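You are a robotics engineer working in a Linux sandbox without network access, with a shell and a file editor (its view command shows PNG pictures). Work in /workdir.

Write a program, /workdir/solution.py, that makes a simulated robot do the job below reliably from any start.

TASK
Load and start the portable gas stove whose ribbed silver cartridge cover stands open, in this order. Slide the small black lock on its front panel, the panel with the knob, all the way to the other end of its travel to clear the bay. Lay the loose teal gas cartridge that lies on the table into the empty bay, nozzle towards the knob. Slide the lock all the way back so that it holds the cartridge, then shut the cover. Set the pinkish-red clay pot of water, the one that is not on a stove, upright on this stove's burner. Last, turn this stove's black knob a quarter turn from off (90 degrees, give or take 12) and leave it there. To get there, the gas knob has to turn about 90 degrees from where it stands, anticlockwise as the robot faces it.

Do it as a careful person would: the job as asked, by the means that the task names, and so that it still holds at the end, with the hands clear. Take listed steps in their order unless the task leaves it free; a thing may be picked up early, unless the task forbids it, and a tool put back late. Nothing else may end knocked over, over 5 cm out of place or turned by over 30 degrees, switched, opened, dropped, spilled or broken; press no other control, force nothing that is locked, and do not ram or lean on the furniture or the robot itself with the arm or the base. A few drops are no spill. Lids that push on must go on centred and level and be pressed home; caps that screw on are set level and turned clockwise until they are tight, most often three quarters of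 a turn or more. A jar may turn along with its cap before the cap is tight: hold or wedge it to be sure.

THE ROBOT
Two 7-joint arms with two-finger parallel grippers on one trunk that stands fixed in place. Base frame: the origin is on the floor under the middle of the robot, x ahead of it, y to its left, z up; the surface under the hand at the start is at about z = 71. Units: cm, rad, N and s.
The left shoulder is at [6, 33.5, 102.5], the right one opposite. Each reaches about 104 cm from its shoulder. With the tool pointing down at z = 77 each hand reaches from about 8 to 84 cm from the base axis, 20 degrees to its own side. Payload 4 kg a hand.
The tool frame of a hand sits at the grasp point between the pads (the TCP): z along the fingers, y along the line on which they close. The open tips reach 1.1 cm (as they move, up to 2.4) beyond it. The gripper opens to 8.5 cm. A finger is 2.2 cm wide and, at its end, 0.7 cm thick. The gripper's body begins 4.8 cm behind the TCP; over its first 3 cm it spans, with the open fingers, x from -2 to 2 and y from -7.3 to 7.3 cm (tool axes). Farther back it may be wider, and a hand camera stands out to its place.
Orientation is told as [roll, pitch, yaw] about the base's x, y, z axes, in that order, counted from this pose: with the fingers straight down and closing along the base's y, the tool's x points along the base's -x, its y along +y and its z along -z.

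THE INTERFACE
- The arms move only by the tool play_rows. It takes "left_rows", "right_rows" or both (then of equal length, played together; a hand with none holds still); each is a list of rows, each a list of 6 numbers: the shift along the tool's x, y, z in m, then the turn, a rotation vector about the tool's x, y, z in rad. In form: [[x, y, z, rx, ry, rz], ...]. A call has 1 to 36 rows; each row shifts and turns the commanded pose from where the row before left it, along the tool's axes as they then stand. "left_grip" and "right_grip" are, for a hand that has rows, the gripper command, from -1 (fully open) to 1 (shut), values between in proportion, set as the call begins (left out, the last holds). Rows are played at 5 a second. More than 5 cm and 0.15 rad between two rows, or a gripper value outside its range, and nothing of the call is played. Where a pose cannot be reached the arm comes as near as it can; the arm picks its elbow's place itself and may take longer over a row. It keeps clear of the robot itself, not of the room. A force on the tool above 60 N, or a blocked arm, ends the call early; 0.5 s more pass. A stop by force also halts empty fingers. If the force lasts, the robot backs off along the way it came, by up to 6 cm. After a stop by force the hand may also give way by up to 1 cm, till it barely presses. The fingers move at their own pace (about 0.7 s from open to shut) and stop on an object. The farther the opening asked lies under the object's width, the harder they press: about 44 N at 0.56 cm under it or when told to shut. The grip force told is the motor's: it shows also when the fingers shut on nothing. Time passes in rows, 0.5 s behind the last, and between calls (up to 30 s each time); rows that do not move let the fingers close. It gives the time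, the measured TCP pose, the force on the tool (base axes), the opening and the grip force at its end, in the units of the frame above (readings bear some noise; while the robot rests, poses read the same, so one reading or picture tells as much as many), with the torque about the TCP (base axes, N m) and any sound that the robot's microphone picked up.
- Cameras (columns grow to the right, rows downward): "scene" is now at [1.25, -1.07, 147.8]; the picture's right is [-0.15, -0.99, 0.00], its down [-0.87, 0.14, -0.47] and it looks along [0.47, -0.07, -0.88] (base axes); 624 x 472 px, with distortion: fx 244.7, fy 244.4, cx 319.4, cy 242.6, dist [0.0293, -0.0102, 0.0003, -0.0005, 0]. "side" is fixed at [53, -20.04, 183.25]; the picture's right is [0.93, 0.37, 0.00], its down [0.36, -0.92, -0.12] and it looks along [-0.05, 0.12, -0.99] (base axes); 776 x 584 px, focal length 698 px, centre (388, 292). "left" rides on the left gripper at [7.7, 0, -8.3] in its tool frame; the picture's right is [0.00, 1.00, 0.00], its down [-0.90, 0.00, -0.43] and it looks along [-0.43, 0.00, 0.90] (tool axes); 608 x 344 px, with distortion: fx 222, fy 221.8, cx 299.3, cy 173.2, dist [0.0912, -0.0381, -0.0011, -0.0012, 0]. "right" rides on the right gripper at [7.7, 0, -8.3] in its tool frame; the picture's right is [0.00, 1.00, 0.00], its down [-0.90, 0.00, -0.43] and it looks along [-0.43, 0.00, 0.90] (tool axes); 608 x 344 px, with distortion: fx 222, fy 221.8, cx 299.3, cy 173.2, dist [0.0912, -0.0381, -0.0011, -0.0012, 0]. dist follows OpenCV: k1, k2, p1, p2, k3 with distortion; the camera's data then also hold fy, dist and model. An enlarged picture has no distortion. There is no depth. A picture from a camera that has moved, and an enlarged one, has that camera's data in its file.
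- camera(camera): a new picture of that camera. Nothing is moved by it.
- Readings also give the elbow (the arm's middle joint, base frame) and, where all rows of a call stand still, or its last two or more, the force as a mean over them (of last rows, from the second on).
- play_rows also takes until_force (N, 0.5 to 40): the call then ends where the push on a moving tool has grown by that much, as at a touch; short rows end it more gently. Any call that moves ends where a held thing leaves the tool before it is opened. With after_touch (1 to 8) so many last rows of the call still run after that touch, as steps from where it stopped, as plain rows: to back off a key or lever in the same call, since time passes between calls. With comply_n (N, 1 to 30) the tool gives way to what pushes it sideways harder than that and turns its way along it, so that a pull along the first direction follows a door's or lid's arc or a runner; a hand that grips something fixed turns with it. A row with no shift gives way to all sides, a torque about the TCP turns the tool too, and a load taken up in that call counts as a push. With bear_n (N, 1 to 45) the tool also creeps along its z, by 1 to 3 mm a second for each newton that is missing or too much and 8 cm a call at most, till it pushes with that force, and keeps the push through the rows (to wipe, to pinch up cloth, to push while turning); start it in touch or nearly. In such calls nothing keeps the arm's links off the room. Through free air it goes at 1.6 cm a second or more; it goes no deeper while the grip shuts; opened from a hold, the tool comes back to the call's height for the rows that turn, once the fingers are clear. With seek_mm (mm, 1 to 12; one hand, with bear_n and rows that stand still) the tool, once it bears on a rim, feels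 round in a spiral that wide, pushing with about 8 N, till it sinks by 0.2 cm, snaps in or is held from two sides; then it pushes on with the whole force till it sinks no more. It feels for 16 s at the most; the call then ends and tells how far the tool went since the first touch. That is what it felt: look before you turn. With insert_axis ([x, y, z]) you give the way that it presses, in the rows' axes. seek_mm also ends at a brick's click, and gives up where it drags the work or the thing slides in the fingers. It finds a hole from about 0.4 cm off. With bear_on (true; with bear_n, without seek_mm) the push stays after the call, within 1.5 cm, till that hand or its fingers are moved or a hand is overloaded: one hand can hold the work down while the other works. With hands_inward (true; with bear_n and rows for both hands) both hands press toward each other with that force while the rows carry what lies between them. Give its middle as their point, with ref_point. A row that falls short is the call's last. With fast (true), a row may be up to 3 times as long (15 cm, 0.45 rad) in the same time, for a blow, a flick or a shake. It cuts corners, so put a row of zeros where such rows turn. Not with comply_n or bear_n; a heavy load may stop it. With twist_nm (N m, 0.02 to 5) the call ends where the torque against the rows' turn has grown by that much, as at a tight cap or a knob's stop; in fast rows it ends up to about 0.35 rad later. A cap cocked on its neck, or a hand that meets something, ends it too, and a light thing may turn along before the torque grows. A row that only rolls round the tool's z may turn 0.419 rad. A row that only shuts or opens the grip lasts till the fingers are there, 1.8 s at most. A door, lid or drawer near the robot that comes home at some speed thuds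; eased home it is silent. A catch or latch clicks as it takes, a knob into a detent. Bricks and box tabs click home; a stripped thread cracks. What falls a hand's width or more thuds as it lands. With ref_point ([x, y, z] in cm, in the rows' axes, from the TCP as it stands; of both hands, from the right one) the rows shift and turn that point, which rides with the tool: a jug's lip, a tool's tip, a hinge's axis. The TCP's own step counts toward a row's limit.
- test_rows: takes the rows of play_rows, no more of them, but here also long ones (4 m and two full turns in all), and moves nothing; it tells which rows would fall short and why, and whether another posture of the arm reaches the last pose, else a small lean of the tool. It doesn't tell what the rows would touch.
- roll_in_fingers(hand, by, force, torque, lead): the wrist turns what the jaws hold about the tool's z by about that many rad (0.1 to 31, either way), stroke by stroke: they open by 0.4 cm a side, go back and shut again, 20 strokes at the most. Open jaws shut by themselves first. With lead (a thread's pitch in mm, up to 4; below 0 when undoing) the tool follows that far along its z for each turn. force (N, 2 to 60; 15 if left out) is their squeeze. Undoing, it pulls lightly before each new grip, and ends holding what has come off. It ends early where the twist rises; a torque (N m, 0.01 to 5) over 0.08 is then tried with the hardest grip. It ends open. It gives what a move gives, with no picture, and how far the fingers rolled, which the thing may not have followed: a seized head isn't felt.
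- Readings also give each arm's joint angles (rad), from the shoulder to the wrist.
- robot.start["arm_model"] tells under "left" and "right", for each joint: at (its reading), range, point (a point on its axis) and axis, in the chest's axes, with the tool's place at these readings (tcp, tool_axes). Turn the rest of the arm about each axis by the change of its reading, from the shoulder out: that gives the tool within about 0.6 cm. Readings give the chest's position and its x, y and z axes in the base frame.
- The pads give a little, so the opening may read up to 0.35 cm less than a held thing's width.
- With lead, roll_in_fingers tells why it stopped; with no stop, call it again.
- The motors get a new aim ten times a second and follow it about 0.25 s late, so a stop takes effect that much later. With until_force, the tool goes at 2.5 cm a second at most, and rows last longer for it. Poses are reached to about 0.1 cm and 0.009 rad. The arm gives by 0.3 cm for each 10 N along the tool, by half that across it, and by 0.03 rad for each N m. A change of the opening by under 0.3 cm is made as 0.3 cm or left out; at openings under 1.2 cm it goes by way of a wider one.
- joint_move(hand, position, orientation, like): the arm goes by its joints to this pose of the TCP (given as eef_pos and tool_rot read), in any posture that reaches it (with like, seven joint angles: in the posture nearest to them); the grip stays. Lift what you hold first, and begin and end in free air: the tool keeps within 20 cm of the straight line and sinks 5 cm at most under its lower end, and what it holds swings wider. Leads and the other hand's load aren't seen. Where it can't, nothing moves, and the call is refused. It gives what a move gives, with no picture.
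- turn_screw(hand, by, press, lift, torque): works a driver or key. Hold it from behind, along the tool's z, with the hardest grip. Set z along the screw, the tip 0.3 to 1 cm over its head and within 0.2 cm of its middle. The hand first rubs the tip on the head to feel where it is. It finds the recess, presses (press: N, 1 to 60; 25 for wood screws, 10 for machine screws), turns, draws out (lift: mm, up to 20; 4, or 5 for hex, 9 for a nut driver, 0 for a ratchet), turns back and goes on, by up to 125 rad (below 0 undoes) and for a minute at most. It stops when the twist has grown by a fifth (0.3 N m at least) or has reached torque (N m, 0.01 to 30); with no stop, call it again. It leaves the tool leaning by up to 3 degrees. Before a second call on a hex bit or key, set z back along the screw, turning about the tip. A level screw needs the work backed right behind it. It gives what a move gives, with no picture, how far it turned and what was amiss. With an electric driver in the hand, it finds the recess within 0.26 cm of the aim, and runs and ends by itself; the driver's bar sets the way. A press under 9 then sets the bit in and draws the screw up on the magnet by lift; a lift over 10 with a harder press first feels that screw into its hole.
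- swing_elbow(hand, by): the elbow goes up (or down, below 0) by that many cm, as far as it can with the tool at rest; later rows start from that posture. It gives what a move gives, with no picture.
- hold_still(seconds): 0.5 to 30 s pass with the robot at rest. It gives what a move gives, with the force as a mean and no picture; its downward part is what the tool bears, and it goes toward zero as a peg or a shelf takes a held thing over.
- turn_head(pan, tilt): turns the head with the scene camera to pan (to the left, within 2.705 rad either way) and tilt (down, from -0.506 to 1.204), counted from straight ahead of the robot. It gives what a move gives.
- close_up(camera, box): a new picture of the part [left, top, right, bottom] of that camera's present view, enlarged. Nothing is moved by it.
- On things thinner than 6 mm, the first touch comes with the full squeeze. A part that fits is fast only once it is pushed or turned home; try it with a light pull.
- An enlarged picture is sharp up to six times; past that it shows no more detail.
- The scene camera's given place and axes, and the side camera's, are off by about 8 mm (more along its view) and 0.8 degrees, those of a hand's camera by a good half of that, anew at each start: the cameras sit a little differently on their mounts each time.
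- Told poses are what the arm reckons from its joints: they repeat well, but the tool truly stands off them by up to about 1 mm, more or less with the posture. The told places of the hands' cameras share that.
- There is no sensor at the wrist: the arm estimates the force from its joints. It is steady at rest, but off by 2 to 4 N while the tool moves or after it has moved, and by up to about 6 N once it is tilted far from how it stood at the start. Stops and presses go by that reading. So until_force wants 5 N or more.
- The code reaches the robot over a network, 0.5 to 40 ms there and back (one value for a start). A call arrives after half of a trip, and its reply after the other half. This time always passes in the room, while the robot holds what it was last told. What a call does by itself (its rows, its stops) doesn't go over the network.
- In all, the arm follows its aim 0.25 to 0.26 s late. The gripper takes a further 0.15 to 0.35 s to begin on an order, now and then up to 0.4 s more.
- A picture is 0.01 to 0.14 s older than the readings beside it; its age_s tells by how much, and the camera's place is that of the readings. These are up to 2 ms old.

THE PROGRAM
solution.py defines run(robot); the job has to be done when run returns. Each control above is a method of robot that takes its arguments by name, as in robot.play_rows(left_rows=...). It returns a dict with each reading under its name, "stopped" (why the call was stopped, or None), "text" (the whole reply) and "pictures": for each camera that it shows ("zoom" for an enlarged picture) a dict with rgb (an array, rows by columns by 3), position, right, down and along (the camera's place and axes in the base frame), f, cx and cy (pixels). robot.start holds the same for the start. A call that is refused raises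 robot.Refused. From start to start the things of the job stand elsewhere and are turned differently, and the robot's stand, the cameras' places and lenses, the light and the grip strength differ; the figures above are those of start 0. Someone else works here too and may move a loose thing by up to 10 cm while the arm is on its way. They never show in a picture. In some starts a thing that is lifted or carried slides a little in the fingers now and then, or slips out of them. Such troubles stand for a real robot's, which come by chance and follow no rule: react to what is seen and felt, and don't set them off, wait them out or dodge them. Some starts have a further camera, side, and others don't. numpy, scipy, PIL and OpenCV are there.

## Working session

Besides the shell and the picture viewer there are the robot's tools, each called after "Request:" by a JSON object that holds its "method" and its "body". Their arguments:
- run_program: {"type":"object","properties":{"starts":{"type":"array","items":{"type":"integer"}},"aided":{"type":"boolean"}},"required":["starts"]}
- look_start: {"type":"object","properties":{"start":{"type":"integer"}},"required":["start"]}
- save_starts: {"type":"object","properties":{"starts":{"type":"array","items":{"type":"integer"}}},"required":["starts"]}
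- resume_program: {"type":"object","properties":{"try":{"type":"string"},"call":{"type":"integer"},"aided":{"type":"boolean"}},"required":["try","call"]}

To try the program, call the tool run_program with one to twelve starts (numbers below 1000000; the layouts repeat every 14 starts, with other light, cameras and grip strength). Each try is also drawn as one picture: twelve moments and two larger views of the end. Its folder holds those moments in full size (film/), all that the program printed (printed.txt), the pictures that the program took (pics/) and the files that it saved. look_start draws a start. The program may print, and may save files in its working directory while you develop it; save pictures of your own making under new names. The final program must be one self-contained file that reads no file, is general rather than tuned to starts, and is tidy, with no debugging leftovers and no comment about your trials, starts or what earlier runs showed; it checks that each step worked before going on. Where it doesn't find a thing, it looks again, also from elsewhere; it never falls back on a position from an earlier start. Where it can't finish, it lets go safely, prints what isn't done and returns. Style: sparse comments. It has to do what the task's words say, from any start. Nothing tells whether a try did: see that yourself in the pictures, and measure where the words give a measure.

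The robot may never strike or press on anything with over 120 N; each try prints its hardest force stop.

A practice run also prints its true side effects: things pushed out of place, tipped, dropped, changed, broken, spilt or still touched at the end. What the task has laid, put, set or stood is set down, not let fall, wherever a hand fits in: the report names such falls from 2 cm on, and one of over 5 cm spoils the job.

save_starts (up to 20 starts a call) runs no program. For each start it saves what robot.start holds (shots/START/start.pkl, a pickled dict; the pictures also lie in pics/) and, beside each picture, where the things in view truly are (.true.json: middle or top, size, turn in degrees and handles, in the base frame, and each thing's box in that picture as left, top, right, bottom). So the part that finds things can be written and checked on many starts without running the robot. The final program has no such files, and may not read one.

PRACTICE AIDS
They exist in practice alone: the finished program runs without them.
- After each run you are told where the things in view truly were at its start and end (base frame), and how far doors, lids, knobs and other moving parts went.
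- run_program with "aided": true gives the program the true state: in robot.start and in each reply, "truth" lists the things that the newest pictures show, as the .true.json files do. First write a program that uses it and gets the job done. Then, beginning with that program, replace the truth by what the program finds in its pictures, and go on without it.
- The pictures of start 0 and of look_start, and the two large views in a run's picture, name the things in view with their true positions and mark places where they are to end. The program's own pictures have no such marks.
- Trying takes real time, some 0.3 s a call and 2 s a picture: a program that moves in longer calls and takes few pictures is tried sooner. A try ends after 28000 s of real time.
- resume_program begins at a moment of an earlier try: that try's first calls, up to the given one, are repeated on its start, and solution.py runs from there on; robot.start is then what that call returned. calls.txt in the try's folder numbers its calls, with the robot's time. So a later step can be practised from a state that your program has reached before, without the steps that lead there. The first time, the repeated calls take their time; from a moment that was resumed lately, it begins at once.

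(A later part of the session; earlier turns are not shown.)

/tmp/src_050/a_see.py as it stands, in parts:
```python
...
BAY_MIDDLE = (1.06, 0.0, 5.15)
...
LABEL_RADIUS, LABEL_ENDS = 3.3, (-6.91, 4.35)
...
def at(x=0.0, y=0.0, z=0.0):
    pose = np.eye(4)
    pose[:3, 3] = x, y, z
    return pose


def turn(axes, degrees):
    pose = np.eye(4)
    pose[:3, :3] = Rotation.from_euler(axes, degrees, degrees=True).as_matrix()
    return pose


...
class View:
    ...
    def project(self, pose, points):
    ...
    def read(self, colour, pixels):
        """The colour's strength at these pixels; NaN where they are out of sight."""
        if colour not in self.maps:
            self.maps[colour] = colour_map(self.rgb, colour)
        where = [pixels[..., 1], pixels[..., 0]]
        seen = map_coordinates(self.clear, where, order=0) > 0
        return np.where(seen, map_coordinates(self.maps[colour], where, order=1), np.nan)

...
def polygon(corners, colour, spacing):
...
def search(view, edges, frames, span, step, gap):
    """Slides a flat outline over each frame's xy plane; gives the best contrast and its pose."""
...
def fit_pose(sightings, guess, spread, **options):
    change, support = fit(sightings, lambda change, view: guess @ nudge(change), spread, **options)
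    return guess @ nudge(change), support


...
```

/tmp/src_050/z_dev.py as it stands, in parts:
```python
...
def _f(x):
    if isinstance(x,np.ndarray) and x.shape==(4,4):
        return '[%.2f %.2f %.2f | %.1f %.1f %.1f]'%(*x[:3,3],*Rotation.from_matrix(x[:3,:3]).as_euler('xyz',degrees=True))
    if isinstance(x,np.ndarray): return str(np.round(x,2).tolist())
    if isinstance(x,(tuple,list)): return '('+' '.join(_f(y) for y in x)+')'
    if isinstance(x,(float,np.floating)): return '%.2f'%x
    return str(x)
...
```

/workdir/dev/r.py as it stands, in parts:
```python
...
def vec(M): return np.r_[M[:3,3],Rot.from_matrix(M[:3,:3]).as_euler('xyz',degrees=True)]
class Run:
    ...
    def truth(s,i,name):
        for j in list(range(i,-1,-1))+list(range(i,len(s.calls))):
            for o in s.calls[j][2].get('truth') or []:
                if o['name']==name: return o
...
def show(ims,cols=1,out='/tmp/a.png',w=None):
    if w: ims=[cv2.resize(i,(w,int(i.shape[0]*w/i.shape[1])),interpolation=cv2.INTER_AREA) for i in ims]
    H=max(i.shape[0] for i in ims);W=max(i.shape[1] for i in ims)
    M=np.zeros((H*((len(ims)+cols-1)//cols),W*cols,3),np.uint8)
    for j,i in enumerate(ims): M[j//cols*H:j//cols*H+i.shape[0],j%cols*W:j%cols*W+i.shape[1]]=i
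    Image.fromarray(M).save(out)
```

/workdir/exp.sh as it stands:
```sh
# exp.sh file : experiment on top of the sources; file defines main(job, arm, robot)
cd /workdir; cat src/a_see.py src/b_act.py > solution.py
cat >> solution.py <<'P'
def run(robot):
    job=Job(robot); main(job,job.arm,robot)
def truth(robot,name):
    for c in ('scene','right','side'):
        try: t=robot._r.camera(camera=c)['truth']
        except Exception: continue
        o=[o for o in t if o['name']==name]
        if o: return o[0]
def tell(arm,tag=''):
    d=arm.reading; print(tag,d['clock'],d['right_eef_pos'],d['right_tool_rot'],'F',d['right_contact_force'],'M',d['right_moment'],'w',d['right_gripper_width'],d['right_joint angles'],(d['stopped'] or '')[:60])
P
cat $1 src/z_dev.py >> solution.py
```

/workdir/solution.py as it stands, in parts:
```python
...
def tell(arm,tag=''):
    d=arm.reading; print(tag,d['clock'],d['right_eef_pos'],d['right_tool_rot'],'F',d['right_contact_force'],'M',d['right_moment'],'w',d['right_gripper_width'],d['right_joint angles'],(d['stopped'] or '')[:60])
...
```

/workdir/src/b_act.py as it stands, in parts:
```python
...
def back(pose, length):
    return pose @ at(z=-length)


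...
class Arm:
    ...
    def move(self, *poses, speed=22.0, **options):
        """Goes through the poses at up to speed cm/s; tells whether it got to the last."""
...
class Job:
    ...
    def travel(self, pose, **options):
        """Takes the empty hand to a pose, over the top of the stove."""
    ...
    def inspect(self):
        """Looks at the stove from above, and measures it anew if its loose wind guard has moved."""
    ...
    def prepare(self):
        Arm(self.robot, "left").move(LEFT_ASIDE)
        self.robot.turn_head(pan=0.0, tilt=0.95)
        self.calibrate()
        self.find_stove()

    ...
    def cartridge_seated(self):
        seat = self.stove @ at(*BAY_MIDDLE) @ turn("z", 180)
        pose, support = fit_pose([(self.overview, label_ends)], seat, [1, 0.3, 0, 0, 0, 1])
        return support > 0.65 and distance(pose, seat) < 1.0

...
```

```bash
cd /workdir && head -20 runs/054_start211/printed.txt | cut -c1-160; W=170 X="see_\|lock_pl\|cover_\|fit_pose" ./lg 054_start211 "== take_cartridge" 400 | grep -v "rows.*w [0-9.]* $" | cut -c1-170 | head -120
```

```text
   taken at attempt 1
1 drop at [  4.8 -20.6  19.4]
  -> ([3.2, -14.1, 3.2], -86.0, 90) cover 100.0 # 44
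   taken at attempt 2
2 drop at [ 5.1 -9.2 20.6]
  -> ([1.6, -0.5, 7.6], 88.0, 115) cover 100.0 # 83
   taken at attempt 2
3 drop at [  8.3 -10.4  20.8]
  -> ([2.8, -6.2, 8.7], 101.0, 97) cover 100.0 # 137
   taken at attempt 3
4 drop at [  5.1 -14.4  20.2]
  -> ([47.1, -76.9, 3.2], 127.0, 90) cover 100.0 # 204
Traceback (most recent call last):
  File "solution.py", line 1335, in run
    try: _run(rec)
         ~~~~^^^^^
104.5 #55 == grasp_cartridge True
106.6 #56 == shift_cartridge None
110.2 #57   rows 16 {uf: 10} [49.9, -10.02, 76.82] F [-2.0, 0.5, -3.7] w 6.2 STOP 15 touch
113.7 #59 == let_go None
113.7 #59 == put_back None
117.8 #63   camera right cartridge=([49.7, -9.3, 74.3], 94.0, 90)
117.8 #63 == inspect None
117.8 #63 == cartridge_seated False
121.5 #66   camera right
121.5 #66 == view_cartridge [49.83 -9.24 74.19 | 0.0 0.0 -175.8]
121.5 #66 == find_cartridge [49.83 -9.24 74.19 | 0.0 0.0 -175.8]
121.5 #67 == lies_well True
121.5 #67 == slide_lock None
125.0 #71   camera right
125.0 #71 == cartridge_still_there [49.73 -9.29 74.23 | 0.0 0.0 -176.0]
131.6 #73 == grasp_cartridge True
133.0 #75   camera right cartridge=([49.7, -9.2, 77.3], 94.0, 90)
133.0 #75 == cartridge_in_hand [3.67 0.01 0.84 | -180.0 -0.5 -0.1]
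133.0 #75 == held_firmly True
135.6 #77   camera right cartridge=([49.6, -9.3, 89.5], 94.0, 90)
135.6 #77 == cartridge_in_hand [3.69 -0.00 0.83 | -180.0 -0.4 -0.1]
135.6 #77 == held_firmly True
135.6 #77 == take_cartridge True
142.4 #83   camera right cartridge=([46.8, 8.6, 78.7], 88.0, 115) knob=0.0
142.4 #83 == inspect None
142.4 #83 == cartridge_seated False
145.3 #86   camera right
149.3 #89   camera right
149.3 #89 == view_cartridge [46.99 8.74 78.88 | 0.0 26.1 175.5]
149.3 #89 == find_cartridge [46.99 8.74 78.88 | 0.0 26.1 175.5]
149.3 #89 == lies_well False
154.1 #94   camera right
154.1 #94 == cartridge_still_there [46.83 8.76 78.79 | 0.1 26.1 175.7]
160.8 #96 == grasp_cartridge True
162.3 #97 == shift_cartridge None
170.2 #100   rows 12  [57.24, -12.91, 88.22] F [-1.7, -0.4, -1.7] w 6.55 STOP 7 force on the tool passed its limit at 60 N (the reading
171.8 #101   rows 29 {uf: 10} [57.25, -12.92, 88.22] F [-2.3, -0.1, -1.3] w 6.51 STOP 6 touch
173.4 #102   rows 29 {uf: 10} [57.29, -12.9, 88.2] F [-1.7, 0.0, -1.2] w 6.51 STOP 5 touch
177.1 #104 == let_go None
177.1 #104 == put_back None
180.3 #107   camera right lock=0.0 cartridge=([62.7, -17.9, 74.3], 81.0, 90) cover=100.0 pot=([84.2, -15.3, 74.5], 48.0, 0) knob=0.0 guard=([43.8, 26.0, 80.9], -86.0, 0)
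180.3 #107 == inspect None
180.3 #107 == cartridge_seated False
180.3 #108   camera scene
186.6 #112   camera right
186.6 #112 == view_cartridge [62.91 -17.87 74.18 | 0.0 0.0 170.9]
186.6 #112 == find_cartridge [62.91 -17.87 74.18 | 0.0 0.0 170.9]
186.6 #113 == lies_well True
186.6 #113 == slide_lock None
190.7 #117   camera right
190.7 #117 == cartridge_still_there [62.75 -17.86 74.28 | 0.0 0.0 170.8]
197.4 #119 == grasp_cartridge True
198.7 #121   camera right cartridge=([62.7, -17.8, 77.3], 81.0, 90)
198.7 #121 == cartridge_in_hand [3.63 0.03 0.94 | 180.0 -0.5 0.1]
198.7 #121 == held_firmly True
201.4 #123   camera right cartridge=([62.7, -17.8, 89.4], 81.0, 90)
201.4 #123 == cartridge_in_hand [3.67 0.04 0.94 | 180.0 -0.3 0.1]
201.4 #123 == held_firmly True
201.4 #123 == take_cartridge True
208.7 #129   camera right lock=0.0 cartridge=([48.3, 2.7, 79.8], 101.0, 97) cover=100.0
212.1 #133   camera right
215.5 #137   camera right
215.5 #137 == inspect None
215.5 #137 == cartridge_seated False
218.6 #140   camera right
223.4 #143   camera right
223.4 #143 == view_cartridge [47.44 1.87 82.60 | 0.0 -16.0 -176.0]
223.4 #143 == find_cartridge [47.44 1.87 82.60 | 0.0 -16.0 -176.0]
223.4 #143 == lies_well False
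223.4 #144   TEST right hand would fall short: row 1 (row 1: joint 6 at its end (1 is at the shoulder); short by 1.0 cm and 0.07 rad; another posture of the arm reaches t
223.4 #145   TEST right hand would fall short: row 1 (row 1: joint 6 at its end (1 is at the shoulder); short by 4.8 cm and 0.262 rad; another posture of the arm reaches 
227.9 #150   camera right
227.9 #150 == cartridge_still_there None
227.9 #150 == grasp_cartridge False
227.9 #150 == shift_cartridge None
230.2 #153   camera right
230.2 #153 == inspect None
230.2 #153 == cartridge_seated False
233.3 #156   camera right
238.0 #159   camera right
238.0 #159 == view_cartridge None
238.0 #160   camera scene
241.0 #163   camera right
245.4 #166   camera right
245.4 #166 == view_cartridge [48.42 2.72 79.53 | 0.0 6.5 -176.4]
245.4 #166 == find_cartridge [48.42 2.72 79.53 | 0.0 6.5 -176.4]
245.4 #166 == lies_well False
250.6 #171   camera right
250.6 #171 == cartridge_still_there [48.32 2.63 79.53 | -0.1 6.5 -177.4]
257.5 #173 == grasp_cartridge True
259.1 #174 == shift_cartridge None
269.9 #178   rows 8 {uf: 10} [52.7, -13.87, 75.74] F [-0.4, -0.3, -0.9] w 6.51 STOP 7 touch
273.4 #180 == let_go None
273.4 #180 == put_back None
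277.9 #184   camera right cartridge=([48.7, -13.5, 74.3], 94.0, 90)
277.9 #184 == inspect None
277.9 #184 == cartridge_seated False
281.7 #187   camera right
281.7 #187 == view_cartridge [48.76 -13.44 74.17 | 0.0 0.0 -176.2]
281.7 #187 == find_cartridge [48.76 -13.44 74.17 | 0.0 0.0 -176.2]
281.7 #188 == lies_well True
281.7 #188 == slide_lock None
285.3 #192   camera right
285.3 #192 == cartridge_still_there [48.71 -13.45 74.23 | 0.0 0.0 -176.5]
292.1 #194 == grasp_cartridge True
293.5 #196   camera right cartridge=([48.6, -13.4, 77.2], 94.0, 90)
293.5 #196 == cartridge_in_hand [3.72 0.03 0.88 | -180.0 -0.8 -0.1]
293.5 #196 == held_firmly True
```

View /workdir/runs/054_start211/film.png

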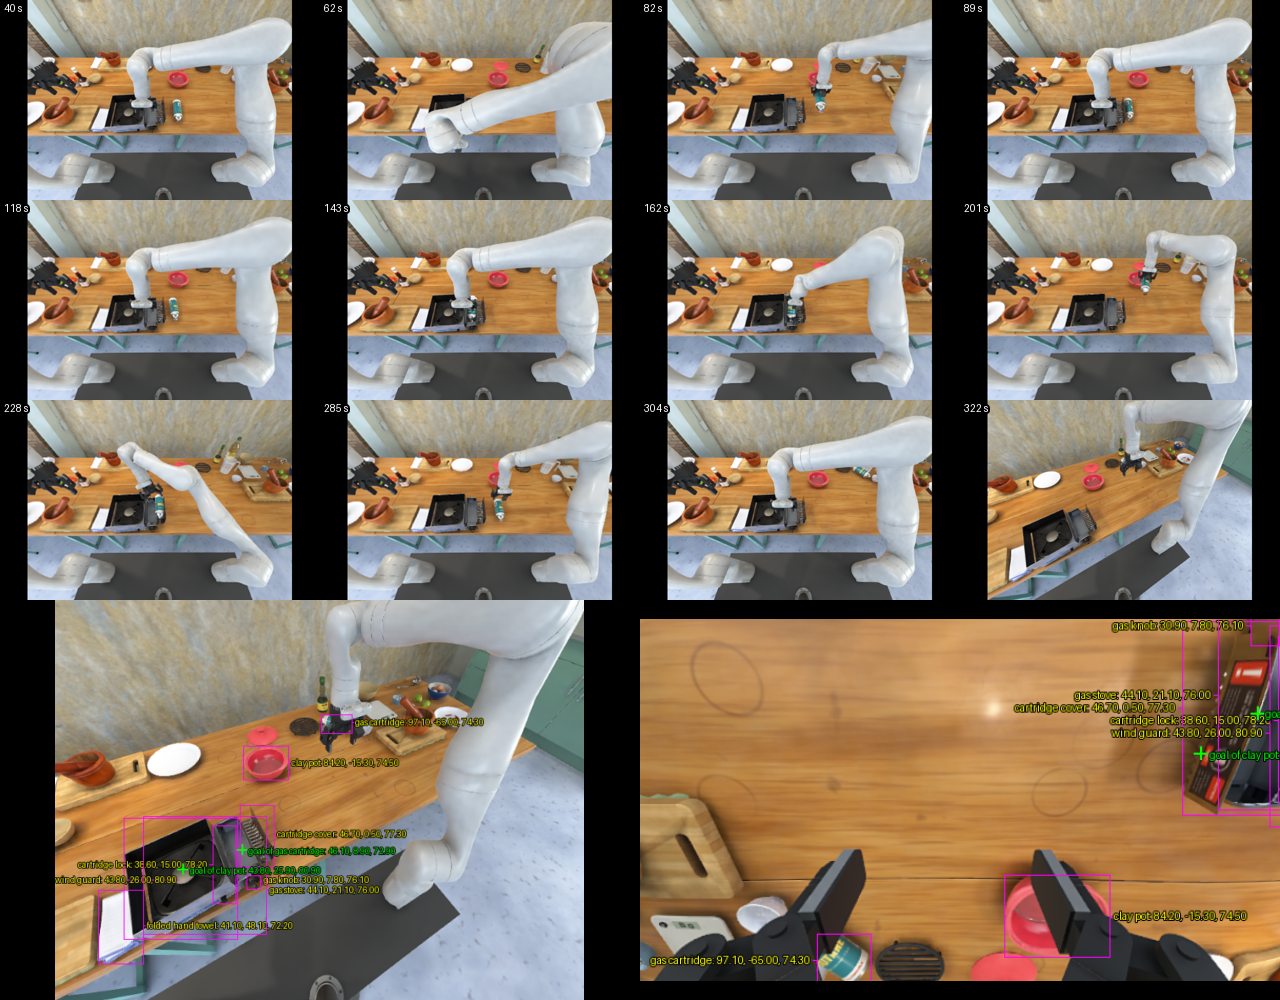

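```bash
cd /workdir && W=230 Q=1 ./lg 054_start211 "^154.1 #94 == cart" 14; W=150 ./lg 054_start211 "^215.5 #137 == cartridge_seated" 64 | grep -v "rows\|TEST"; for d in runs/0[1-5]*; do [ -f $d/log.txt ] && grep -n "left the tool\|== cartridge_seated\|== lay_cartridge" $d/log.txt | grep -A1 "left the tool" | sed 's/.*rows [0-9]* *\({[^}]*}\)\? *\(\[[^]]*\]\).*/slip at \2/; s/.*== //' | tr '\n' ' ' | sed "s|^|$d: |; s/$/\n/"; done | cut -c1-250
```

```text
154.1 #94 == cartridge_still_there [46.83 8.76 78.79 | 0.1 26.1 175.7]
159.2 #95   rows 11 {uf: 10} [53.72, 8.13, 82.54] F [-1.4, 0.4, -1.2] w 8.5 q [0.7, 0.7, -0.1, 1.7, 0.9, 0.3, 1.6] 
160.8 #96   rows 1 {g 1.0} [53.71, 8.12, 82.54] F [-1.0, 0.6, -1.1] w 6.55 q [0.7, 0.7, -0.1, 1.7, 0.9, 0.3, 1.6] 
160.8 #96 == grasp_cartridge True
162.3 #97   rows 5  [52.55, 7.54, 85.23] F [-1.2, 1.1, -2.7] w 6.55 q [0.7, 0.7, -0.2, 1.7, 0.8, 0.4, 1.6] 
162.3 #97 == shift_cartridge None
164.2 #98   rows 7  [52.47, 7.53, 94.01] F [-2.2, 1.3, -4.2] w 6.44 q [0.6, 0.6, -0.3, 1.6, 0.7, 0.6, 1.8] 
168.3 #99   rows 15  [56.68, -13.26, 94.05] F [-0.7, 0.2, -3.5] w 6.55 q [0.1, 0.7, -0.6, 1.3, 0.4, 1.3, 2.6] 
170.2 #100   rows 12  [57.24, -12.91, 88.22] F [-1.7, -0.4, -1.7] w 6.55 q [0.1, 0.8, -0.6, 1.4, 0.4, 1.1, 2.5] STOP 7 force on the tool passed its limit at 60 N (the reading
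171.8 #101   rows 29 {uf: 10} [57.25, -12.92, 88.22] F [-2.3, -0.1, -1.3] w 6.51 q [0.1, 0.8, -0.6, 1.4, 0.4, 1.1, 2.5] STOP 6 touch
173.4 #102   rows 29 {uf: 10} [57.29, -12.9, 88.2] F [-1.7, 0.0, -1.2] w 6.51 q [0.1, 0.8, -0.6, 1.4, 0.4, 1.1, 2.5] STOP 5 touch
174.8 #103   rows 1 {g -1.0} [57.21, -12.89, 88.24] F [-1.5, -0.4, 0.4] w 8.5 q [0.1, 0.8, -0.6, 1.4, 0.4, 1.1, 2.5] 
177.1 #104   rows 9  [57.11, -12.92, 97.2] F [-1.4, 1.4, -0.6] w 8.5 q [0.1, 0.7, -0.6, 1.2, 0.4, 1.3, 2.6] 
177.1 #104 == let_go None
215.5 #137 == cartridge_seated False
218.6 #140   camera right
218.6 #140 see_pot None
218.6 #140 see_cartridge ([50.67 3.20 76.61 | 0.0 -5.0 0.9] 0.71)
218.6 #140 see_cartridge ([47.15 3.06 76.94 | 0.0 -5.2 3.9] 0.52)
218.6 #140 see_cartridge ([51.13 2.44 79.95 | -0.0 -10.4 -2.2] 0.69)
218.6 #140 see_cartridge ([52.89 3.36 74.30 | 0.0 0.0 -2.2] 0.70)
218.6 #140 see_cartridge ([50.94 2.40 80.14 | 0.0 -6.4 -1.2] 0.68)
218.6 #140 see_cartridge ([53.83 2.24 81.35 | -0.0 11.7 2.0] 0.51)
218.6 #140 see_cartridge ([50.27 2.06 81.62 | -0.0 30.2 3.4] 0.71)
218.6 #140 see_cartridge ([49.81 2.04 82.13 | 0.0 17.3 3.6] 0.77)
218.6 #140 see_cartridge ([53.79 2.24 81.42 | 0.0 11.9 2.0] 0.50)
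218.6 #140 see_cartridge ([50.93 2.37 80.24 | 0.0 -6.8 -1.4] 0.69)
218.6 #140 see_cartridge ([49.76 2.03 82.23 | -0.0 17.7 3.6] 0.77)
218.6 #140 see_cartridge ([50.19 2.06 81.88 | -0.0 30.9 3.2] 0.71)
218.6 #140 see_cartridge ([49.76 2.03 82.26 | 0.0 17.9 3.6] 0.79)
218.6 #140 see_cartridge ([49.76 2.03 82.26 | -0.0 17.8 3.5] 0.79)
218.6 #140 see_cartridge ([51.94 2.15 82.06 | 0.0 13.5 3.3] 0.64)
218.6 #140 see_cartridge ([49.76 2.03 82.29 | 0.0 18.0 3.7] 0.79)
218.6 #140 see_cartridge ([49.74 2.03 82.30 | 0.0 18.2 3.7] 0.79)
218.6 #140 see_cartridge ([52.55 2.25 82.87 | 0.0 5.3 4.1] 0.56)
218.6 #140 see_cartridge ([51.28 2.21 83.81 | 0.0 -5.4 4.6] 0.65)
218.6 #140 see_cartridge ([49.49 2.06 83.18 | -0.0 6.0 4.3] 0.62)
218.6 #140 see_cartridge ([52.75 2.28 83.27 | 0.0 2.0 4.2] 0.54)
223.4 #143   camera right
223.4 #143 see_cartridge ([49.89 2.04 81.89 | -0.0 16.0 4.0] 0.46)
223.4 #143 == view_cartridge [47.44 1.87 82.60 | 0.0 -16.0 -176.0]
223.4 #143 == find_cartridge [47.44 1.87 82.60 | 0.0 -16.0 -176.0]
223.4 #143 == lies_well False
223.4 #143 cover_angle None
223.4 #143 == cover_shut False
227.9 #150   camera right
227.9 #150 fit_pose ([46.20 2.45 82.98 | 2.3 -15.9 175.6] 0.49)
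227.9 #150 == cartridge_still_there None
227.9 #150 == grasp_cartridge False
227.9 #150 == shift_cartridge None
230.2 #153   camera right
230.2 #153 fit_pose ([45.23 8.72 71.09 | 0.0 0.0 4.3] 1.00)
230.2 #153 == inspect None
230.2 #153 fit_pose ([46.95 8.88 76.24 | 0.0 0.0 -176.2] 0.10)
230.2 #153 == cartridge_seated False
233.3 #156   camera right
233.3 #156 see_pot None
233.3 #156 see_cartridge ([50.69 3.14 77.39 | 0.0 -5.6 2.1] 0.63)
233.3 #156 see_cartridge ([47.07 2.96 77.38 | 0.0 -6.6 3.7] 0.55)
233.3 #156 see_cartridge ([51.10 2.44 79.95 | 0.0 -11.2 -2.3] 0.71)
233.3 #156 see_cartridge ([52.84 3.38 74.31 | 0.0 0.0 -2.4] 0.72)
233.3 #156 see_cartridge ([51.09 2.44 80.00 | -0.0 -11.3 -2.2] 0.74)
233.3 #156 see_cartridge ([51.94 2.14 81.89 | -0.0 12.8 3.4] 0.63)
233.3 #156 see_cartridge ([50.15 2.05 81.77 | -0.0 30.7 3.4] 0.70)
233.3 #156 see_cartridge ([51.09 2.43 80.06 | -0.0 -11.7 -2.2] 0.71)
233.3 #156 see_cartridge ([51.93 2.14 81.94 | -0.0 12.8 3.4] 0.65)
233.3 #156 see_cartridge ([50.96 2.41 80.18 | -0.0 -9.3 -1.7] 0.72)
233.3 #156 see_cartridge ([49.72 2.02 82.14 | 0.0 17.5 3.8] 0.77)
233.3 #156 see_cartridge ([50.14 2.05 81.89 | 0.0 30.9 3.4] 0.69)
233.3 #156 see_cartridge ([49.72 2.02 82.15 | -0.0 17.5 3.8] 0.77)
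runs/015_start5: slip at [83.57, -15.61, 93.7] 
runs/020_start10: slip at [65.74, -16.97, 92.35] cartridge_seated False 
runs/020_start11: slip at [59.83, -9.92, 94.47] cartridge_seated False 
runs/021_start11: slip at [53.62, -10.07, 94.0] 
runs/022_start11: slip at [60.63, -16.9, 78.63] cartridge_seated False 
runs/025_start7: slip at [56.63, 3.32, 93.99] slip at [57.29, 4.08, 86.67] slip at [57.1, 4.09, 86.59] slip at [56.33, 2.36, 86.95] slip at [56.8, 4.1, 86.48] 
runs/028_start104: slip at [60.66, -12.01, 87.14] cartridge_seated False 
runs/028_start105: slip at [60.8, -17.08, 78.61] cartridge_seated False 
runs/028_start108: slip at [63.67, 0.45, 95.28] cartridge_seated False slip at [67.66, -20.52, 77.56] cartridge_seated False -- slip at [63.55, 0.57, 95.42] cartridge_seated False 
runs/033_start7: slip at [55.64, -16.82, 77.47] cartridge_seated False 
runs/041_start7: slip at [60.61, -17.0, 78.5] cartridge_seated False slip at [60.79, -17.05, 79.64] cartridge_seated False 
runs/050_start102: slip at [60.6, -17.05, 78.6] cartridge_seated False 
runs/050_start207: slip at [60.72, -17.13, 90.99] cartridge_seated False slip at [62.16, -37.89, 90.26] cartridge_seated False slip at [61.37, -26.36, 94.43] cartridge_seated False 
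runs/051_start102: slip at [60.75, -16.92, 88.71] cartridge_seated False slip at [58.73, 0.94, 94.47] cartridge_seated False 
runs/052_start102: slip at [56.48, -17.0, 85.61] cartridge_seated False 
```

```bash
cd /workdir && sed -n 56,62p runs/052_start211/calls.txt; cat > /tmp/e.py <<'P'
def main(job,arm,robot):
    job.prepare()
    print('seated',job.cartridge_seated())
    for lean,rise,opening,along in ((20,1.3,7.2,-3.6),(14,1.3,7.2,-3.6),(20,2.0,7.2,-3.6)):
        job.inspect()
        seat = job.stove @ at(*BAY_MIDDLE) @ turn("z", 180)
        pose, support = fit_pose([(job.overview, label_ends)], seat, [1, 0.3, 0, 0, 0, 1])
        print('pose',_f(inv(job.stove)@pose),support)
        grip=pose@turn('x',-lean)@at(along,0,rise)@turn('x',180)
        job.travel(back(grip,10),opening=opening)
        ok=arm.move(grip,speed=6,until_force=10); tell(arm,'down'); print(ok,_f(inv(grip)@arm.pose))
        arm.grip(0); tell(arm,'shut')
        here=arm.pose
        arm.move(back(here,3),speed=4,until_force=12); tell(arm,'up'); print(truth(robot,'gas cartridge')['centre'])
        arm.move(here,speed=4,until_force=8); arm.grip(7.0)
        arm.move(back(here,10),speed=8)
P
sh exp.sh /tmp/e.py
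```

```text
56 71.9 s play_rows
57 73.9 s play_rows
58 74.8 s play_rows
59 74.8 s test_rows
60 76.8 s play_rows
61 76.8 s camera
62 76.9 s test_rows
```

Request:
{"method": "resume_program", "body": {"try": "052_start211", "call": 61, "aided": true}}

```text
start 211: the program ran to its end; ended at 161 s after 64 calls; force stops 0; side effects: none; picture: runs/055_start211/film.png
truly, at the start (base frame, cm): cartridge lock middle [38.9, 11.1, 78.2], slid to 4.2 (shut 0.0, open 4.2); gas cartridge middle [47.8, -12.0, 74.2], turned -90.0 degrees; first stove cartridge bay top [46.1, 9.2, 72.9], turned -86.0 degrees; cartridge cover middle [46.8, 0.8, 77.3], turned to 100.0 degrees (shut 0.0, open 100.0); clay pot middle [84.1, -15.3, 74.5], turned 48.0 degrees; first stove burner top [43.7, 26.2, 80.9], turned -86.0 degrees; gas knob middle [31.0, 7.9, 76.1], turned to 0.0 degrees (shut 0.0, open 100.0); wind guard middle [43.7, 26.2, 80.9], turned -86.0 degrees; gas stove middle [44.0, 21.4, 76.0], turned -86.0 degrees; folded hand towel middle [41.1, 48.1, 72.2], its own corners [[31.7, 53.3, 71.3], [31.6, 52.5, 71.9], [30.7, 51.6, 72.4], [32.3, 53.3, 73.0]], 27% lying open
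truly, at the end (base frame, cm): cartridge lock middle [38.5, 15.3, 78.2], slid to 0.01 (shut 0.0, open 4.2); gas cartridge middle [46.0, 9.7, 76.1], turned -85.0 degrees; cartridge cover middle [46.8, 0.9, 77.3], turned to 100.0 degrees (shut 0.0, open 100.0); clay pot middle [84.1, -15.3, 74.5], turned 48.0 degrees; first stove burner top [43.7, 26.3, 80.9], turned -85.0 degrees; gas knob middle [31.0, 8.0, 76.1], turned to 0.0 degrees (shut 0.0, open 100.0); wind guard middle [43.7, 26.3, 80.9], turned -85.0 degrees; gas stove middle [44.0, 21.5, 76.0], turned -85.0 degrees; wooden pestle middle [43.1, 72.2, 85.1], turned -100.0 degrees; folded hand towel middle [41.1, 48.1, 72.2], its own corners [[31.7, 53.3, 71.3], [31.6, 52.5, 71.9], [30.7, 51.6, 72.4], [32.3, 53.3, 73.0]], 27% lying open
truly, parts that move: cartridge lock slides from 0 (shut) to 42 (open) mm: 42 at the start, -0 to 42 on the way, 0.1 at the end; cartridge cover turns from 0 (shut) to 100 (open) degrees: 100 at the start, 100 to 100 on the way, 100 at the end; gas knob turns from 0 (shut) to 100 (open) degrees: 0 at the start, 0 to 0 on the way, 0 at the end
seated True
pose [0.91 -0.33 5.15 | 0.0 0.0 179.8] 0.9
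down 109.6 [49.87, 8.24, 78.18] [0.339, 0.002, 0.075] F [-0.3, 0.7, 2.9] M [-0.33, 0.05, 0.1] w 7.25 [0.204, 1.025, -0.759, 1.466, 0.552, 0.682, 2.201] stopped in row 14 (right hand): the force on the tool change
False [-0.03 -0.01 -0.83 | 0.6 0.1 -0.1]
shut 115.1 [49.92, 8.08, 78.36] [0.342, -0.003, 0.075] F [-2.6, -4.3, 5.5] M [-0.02, -0.3, -0.1] w 6.55 [0.199, 1.019, -0.761, 1.475, 0.553, 0.675, 2.201] 
up 116.9 [49.99, 8.02, 81.14] [0.367, -0.009, 0.07] F [-0.1, 0.8, 5.2] M [-0.71, -0.05, -0.01] w 2.11 [0.166, 0.981, -0.799, 1.482, 0.531, 0.696, 2.211] stopped in row 5 (right hand): the force on the tool changed
[46.1, 9.7, 76.1]
pose [0.98 0.46 5.15 | 0.0 0.0 179.1] 0.925
down 132.5 [49.88, 8.67, 79.82] [0.248, 0.0, 0.063] F [-1.9, -2.9, 1.0] M [-0.04, -0.1, 0.27] w 7.22 [0.274, 1.002, -0.747, 1.391, 0.576, 0.817, 2.131] stopped in row 11 (right hand): the force on the tool change
False [-0.01 -0.16 -2.48 | -0.2 0.0 -0.1]
shut 134.3 [50.16, 8.8, 81.57] [0.25, -0.007, 0.061] F [-3.5, -8.1, 24.9] M [-0.2, 0.22, 0.05] w 0.0 [0.272, 0.981, -0.759, 1.372, 0.564, 0.85, 2.138] 
up 135.8 [49.87, 8.18, 82.28] [0.244, -0.001, 0.061] F [-0.1, 1.7, -0.1] M [-0.36, 0.05, -0.1] w 0.0 [0.26, 0.962, -0.766, 1.386, 0.557, 0.864, 2.14] stopped in row 5 (right hand): the held thing left the tool;
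[46.1, 9.7, 76.1]
pose [0.99 0.49 5.15 | 0.0 0.0 179.3] 0.925
down 152.3 [50.0, 8.65, 79.35] [0.347, 0.002, 0.068] F [-2.0, 0.1, 0.8] M [-0.36, -0.37, 0.09] w 7.25 [0.197, 1.016, -0.782, 1.456, 0.553, 0.703, 2.189] stopped in row 13 (right hand): the force on the tool change
False [-0.12 0.02 -1.36 | 0.1 0.2 -0.1]
shut 154.1 [50.08, 8.62, 80.06] [0.354, -0.011, 0.063] F [-3.5, -3.7, 10.4] M [-0.07, -0.3, 0.11] w 4.72 [0.192, 1.0, -0.785, 1.47, 0.553, 0.691, 2.183] 
up 155.8 [49.95, 7.83, 81.62] [0.356, -0.004, 0.066] F [-2.5, 1.0, -1.1] M [-0.25, -0.28, -0.06] w 0.0 [0.164, 0.977, -0.81, 1.475, 0.538, 0.723, 2.199] stopped in row 5 (right hand): the held thing left the tool;
[46.0, 9.7, 76.1]
```

```bash
cd /workdir && Q=1 W=330 ./lg 054_start211 "^293.5 #196 == held" 40 | tail -22
```

```text
301.1 #201   rows 1 {g -1.0} [49.68, 3.47, 92.23] F [-1.1, 0.7, 0.1] w 8.5 q [0.2, 0.6, -0.7, 1.7, 0.4, 0.7, 2.3] 
303.3 #203   rows 8 {g -1.0} [34.9, 10.99, 96.04] F [-2.1, 0.1, 2.0] w 8.5 q [0.6, 0.6, -0.7, 1.4, 0.3, 1.1, 2.0] 
303.3 #204   camera right cartridge=([97.1, -65.0, 74.3], 127.0, 90)
303.3 #204 fit_pose ([45.20 8.69 71.09 | 0.0 0.0 4.1] 1.00)
303.3 #204 == inspect None
303.3 #204 fit_pose ([46.83 8.62 76.24 | 0.0 0.0 -176.5] 0.07)
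303.3 #204 == cartridge_seated False
303.3 #205   camera scene
311.7 #207   rows 32 {g -1.0} [86.45, -56.67, 94.39] F [-1.8, 1.5, 1.8] w 8.5 q [-0.4, 1.0, -0.5, 0.7, 0.5, 0.8, 2.9] 
313.3 #208   rows 5  [86.64, -56.62, 85.63] F [-1.5, 1.1, 0.8] w 8.5 q [-0.4, 1.1, -0.4, 0.8, 0.6, 0.6, 2.9] 
313.3 #209   camera right
313.3 #209 see_pot None
313.3 #209 see_cartridge ([104.52 -61.98 74.27 | 0.0 0.0 146.8] 0.40)
313.3 #209 see_cartridge ([105.90 -61.40 74.33 | 0.0 0.0 154.3] 0.17)
313.3 #209 see_cartridge ([103.02 -61.08 74.27 | 0.0 0.0 149.0] 0.33)
313.3 #209 == view_cartridge None
315.5 #210   rows 5  [86.69, -56.48, 94.11] F [-1.7, 1.6, 0.4] w 8.5 q [-0.4, 1.0, -0.5, 0.7, 0.5, 0.8, 2.9] 
319.5 #212   rows 17  [50.04, -35.93, 102.97] F [-0.8, -0.7, 0.1] w 8.5 q [-0.5, 0.4, -0.7, 1.5, 0.3, 1.3, 3.0] 
320.8 #213   turn_head {'pan': -0.5, 'tilt': 0.95}
320.8 #214   camera scene
320.8 #215   TEST right hand would fall short: row 1 (row 1: the arm would meet the other arm; short by 21.4 cm and 0.157 rad; no clear posture reaches the last pose from here)
320.8 #216 REFUSED joint_move it found no way there; nothing moved
```

```bash
cd /workdir && cat > /tmp/t.py <<'P'
exec(open('/workdir/dev/r.py').read())
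r=Run('054_start211'); ims=[]
for i in (205,214):
    v=View(r.calls[i][2]['pictures']['scene'])
    flat = [(LABEL_ENDS[0], -3.2, 0), (LABEL_ENDS[1], -3.2, 0),(LABEL_ENDS[1], 3.2, 0), (LABEL_ENDS[0], 3.2, 0)]
    frames = [at(60,-15,74.2) @ turn("z", yaw) for yaw in range(0, 180, 6)]
    c,p=search(v, polygon(flat, "teal", 0.4), frames, 60, 0.4, 0.9); print(c,vec(p))
    im=v.rgb.copy(); cv2.polylines(im,[np.int32(v.project(p,flat))],True,(255,255,0),1); ims.append(im)
show(ims,2)
P
python /tmp/t.py
```

```text
0.44152296 [100.31 -61.59  74.2    0.     0.   144.  ]
0.36363393 [23.53 47.65 74.2   0.    0.   66.  ]
```

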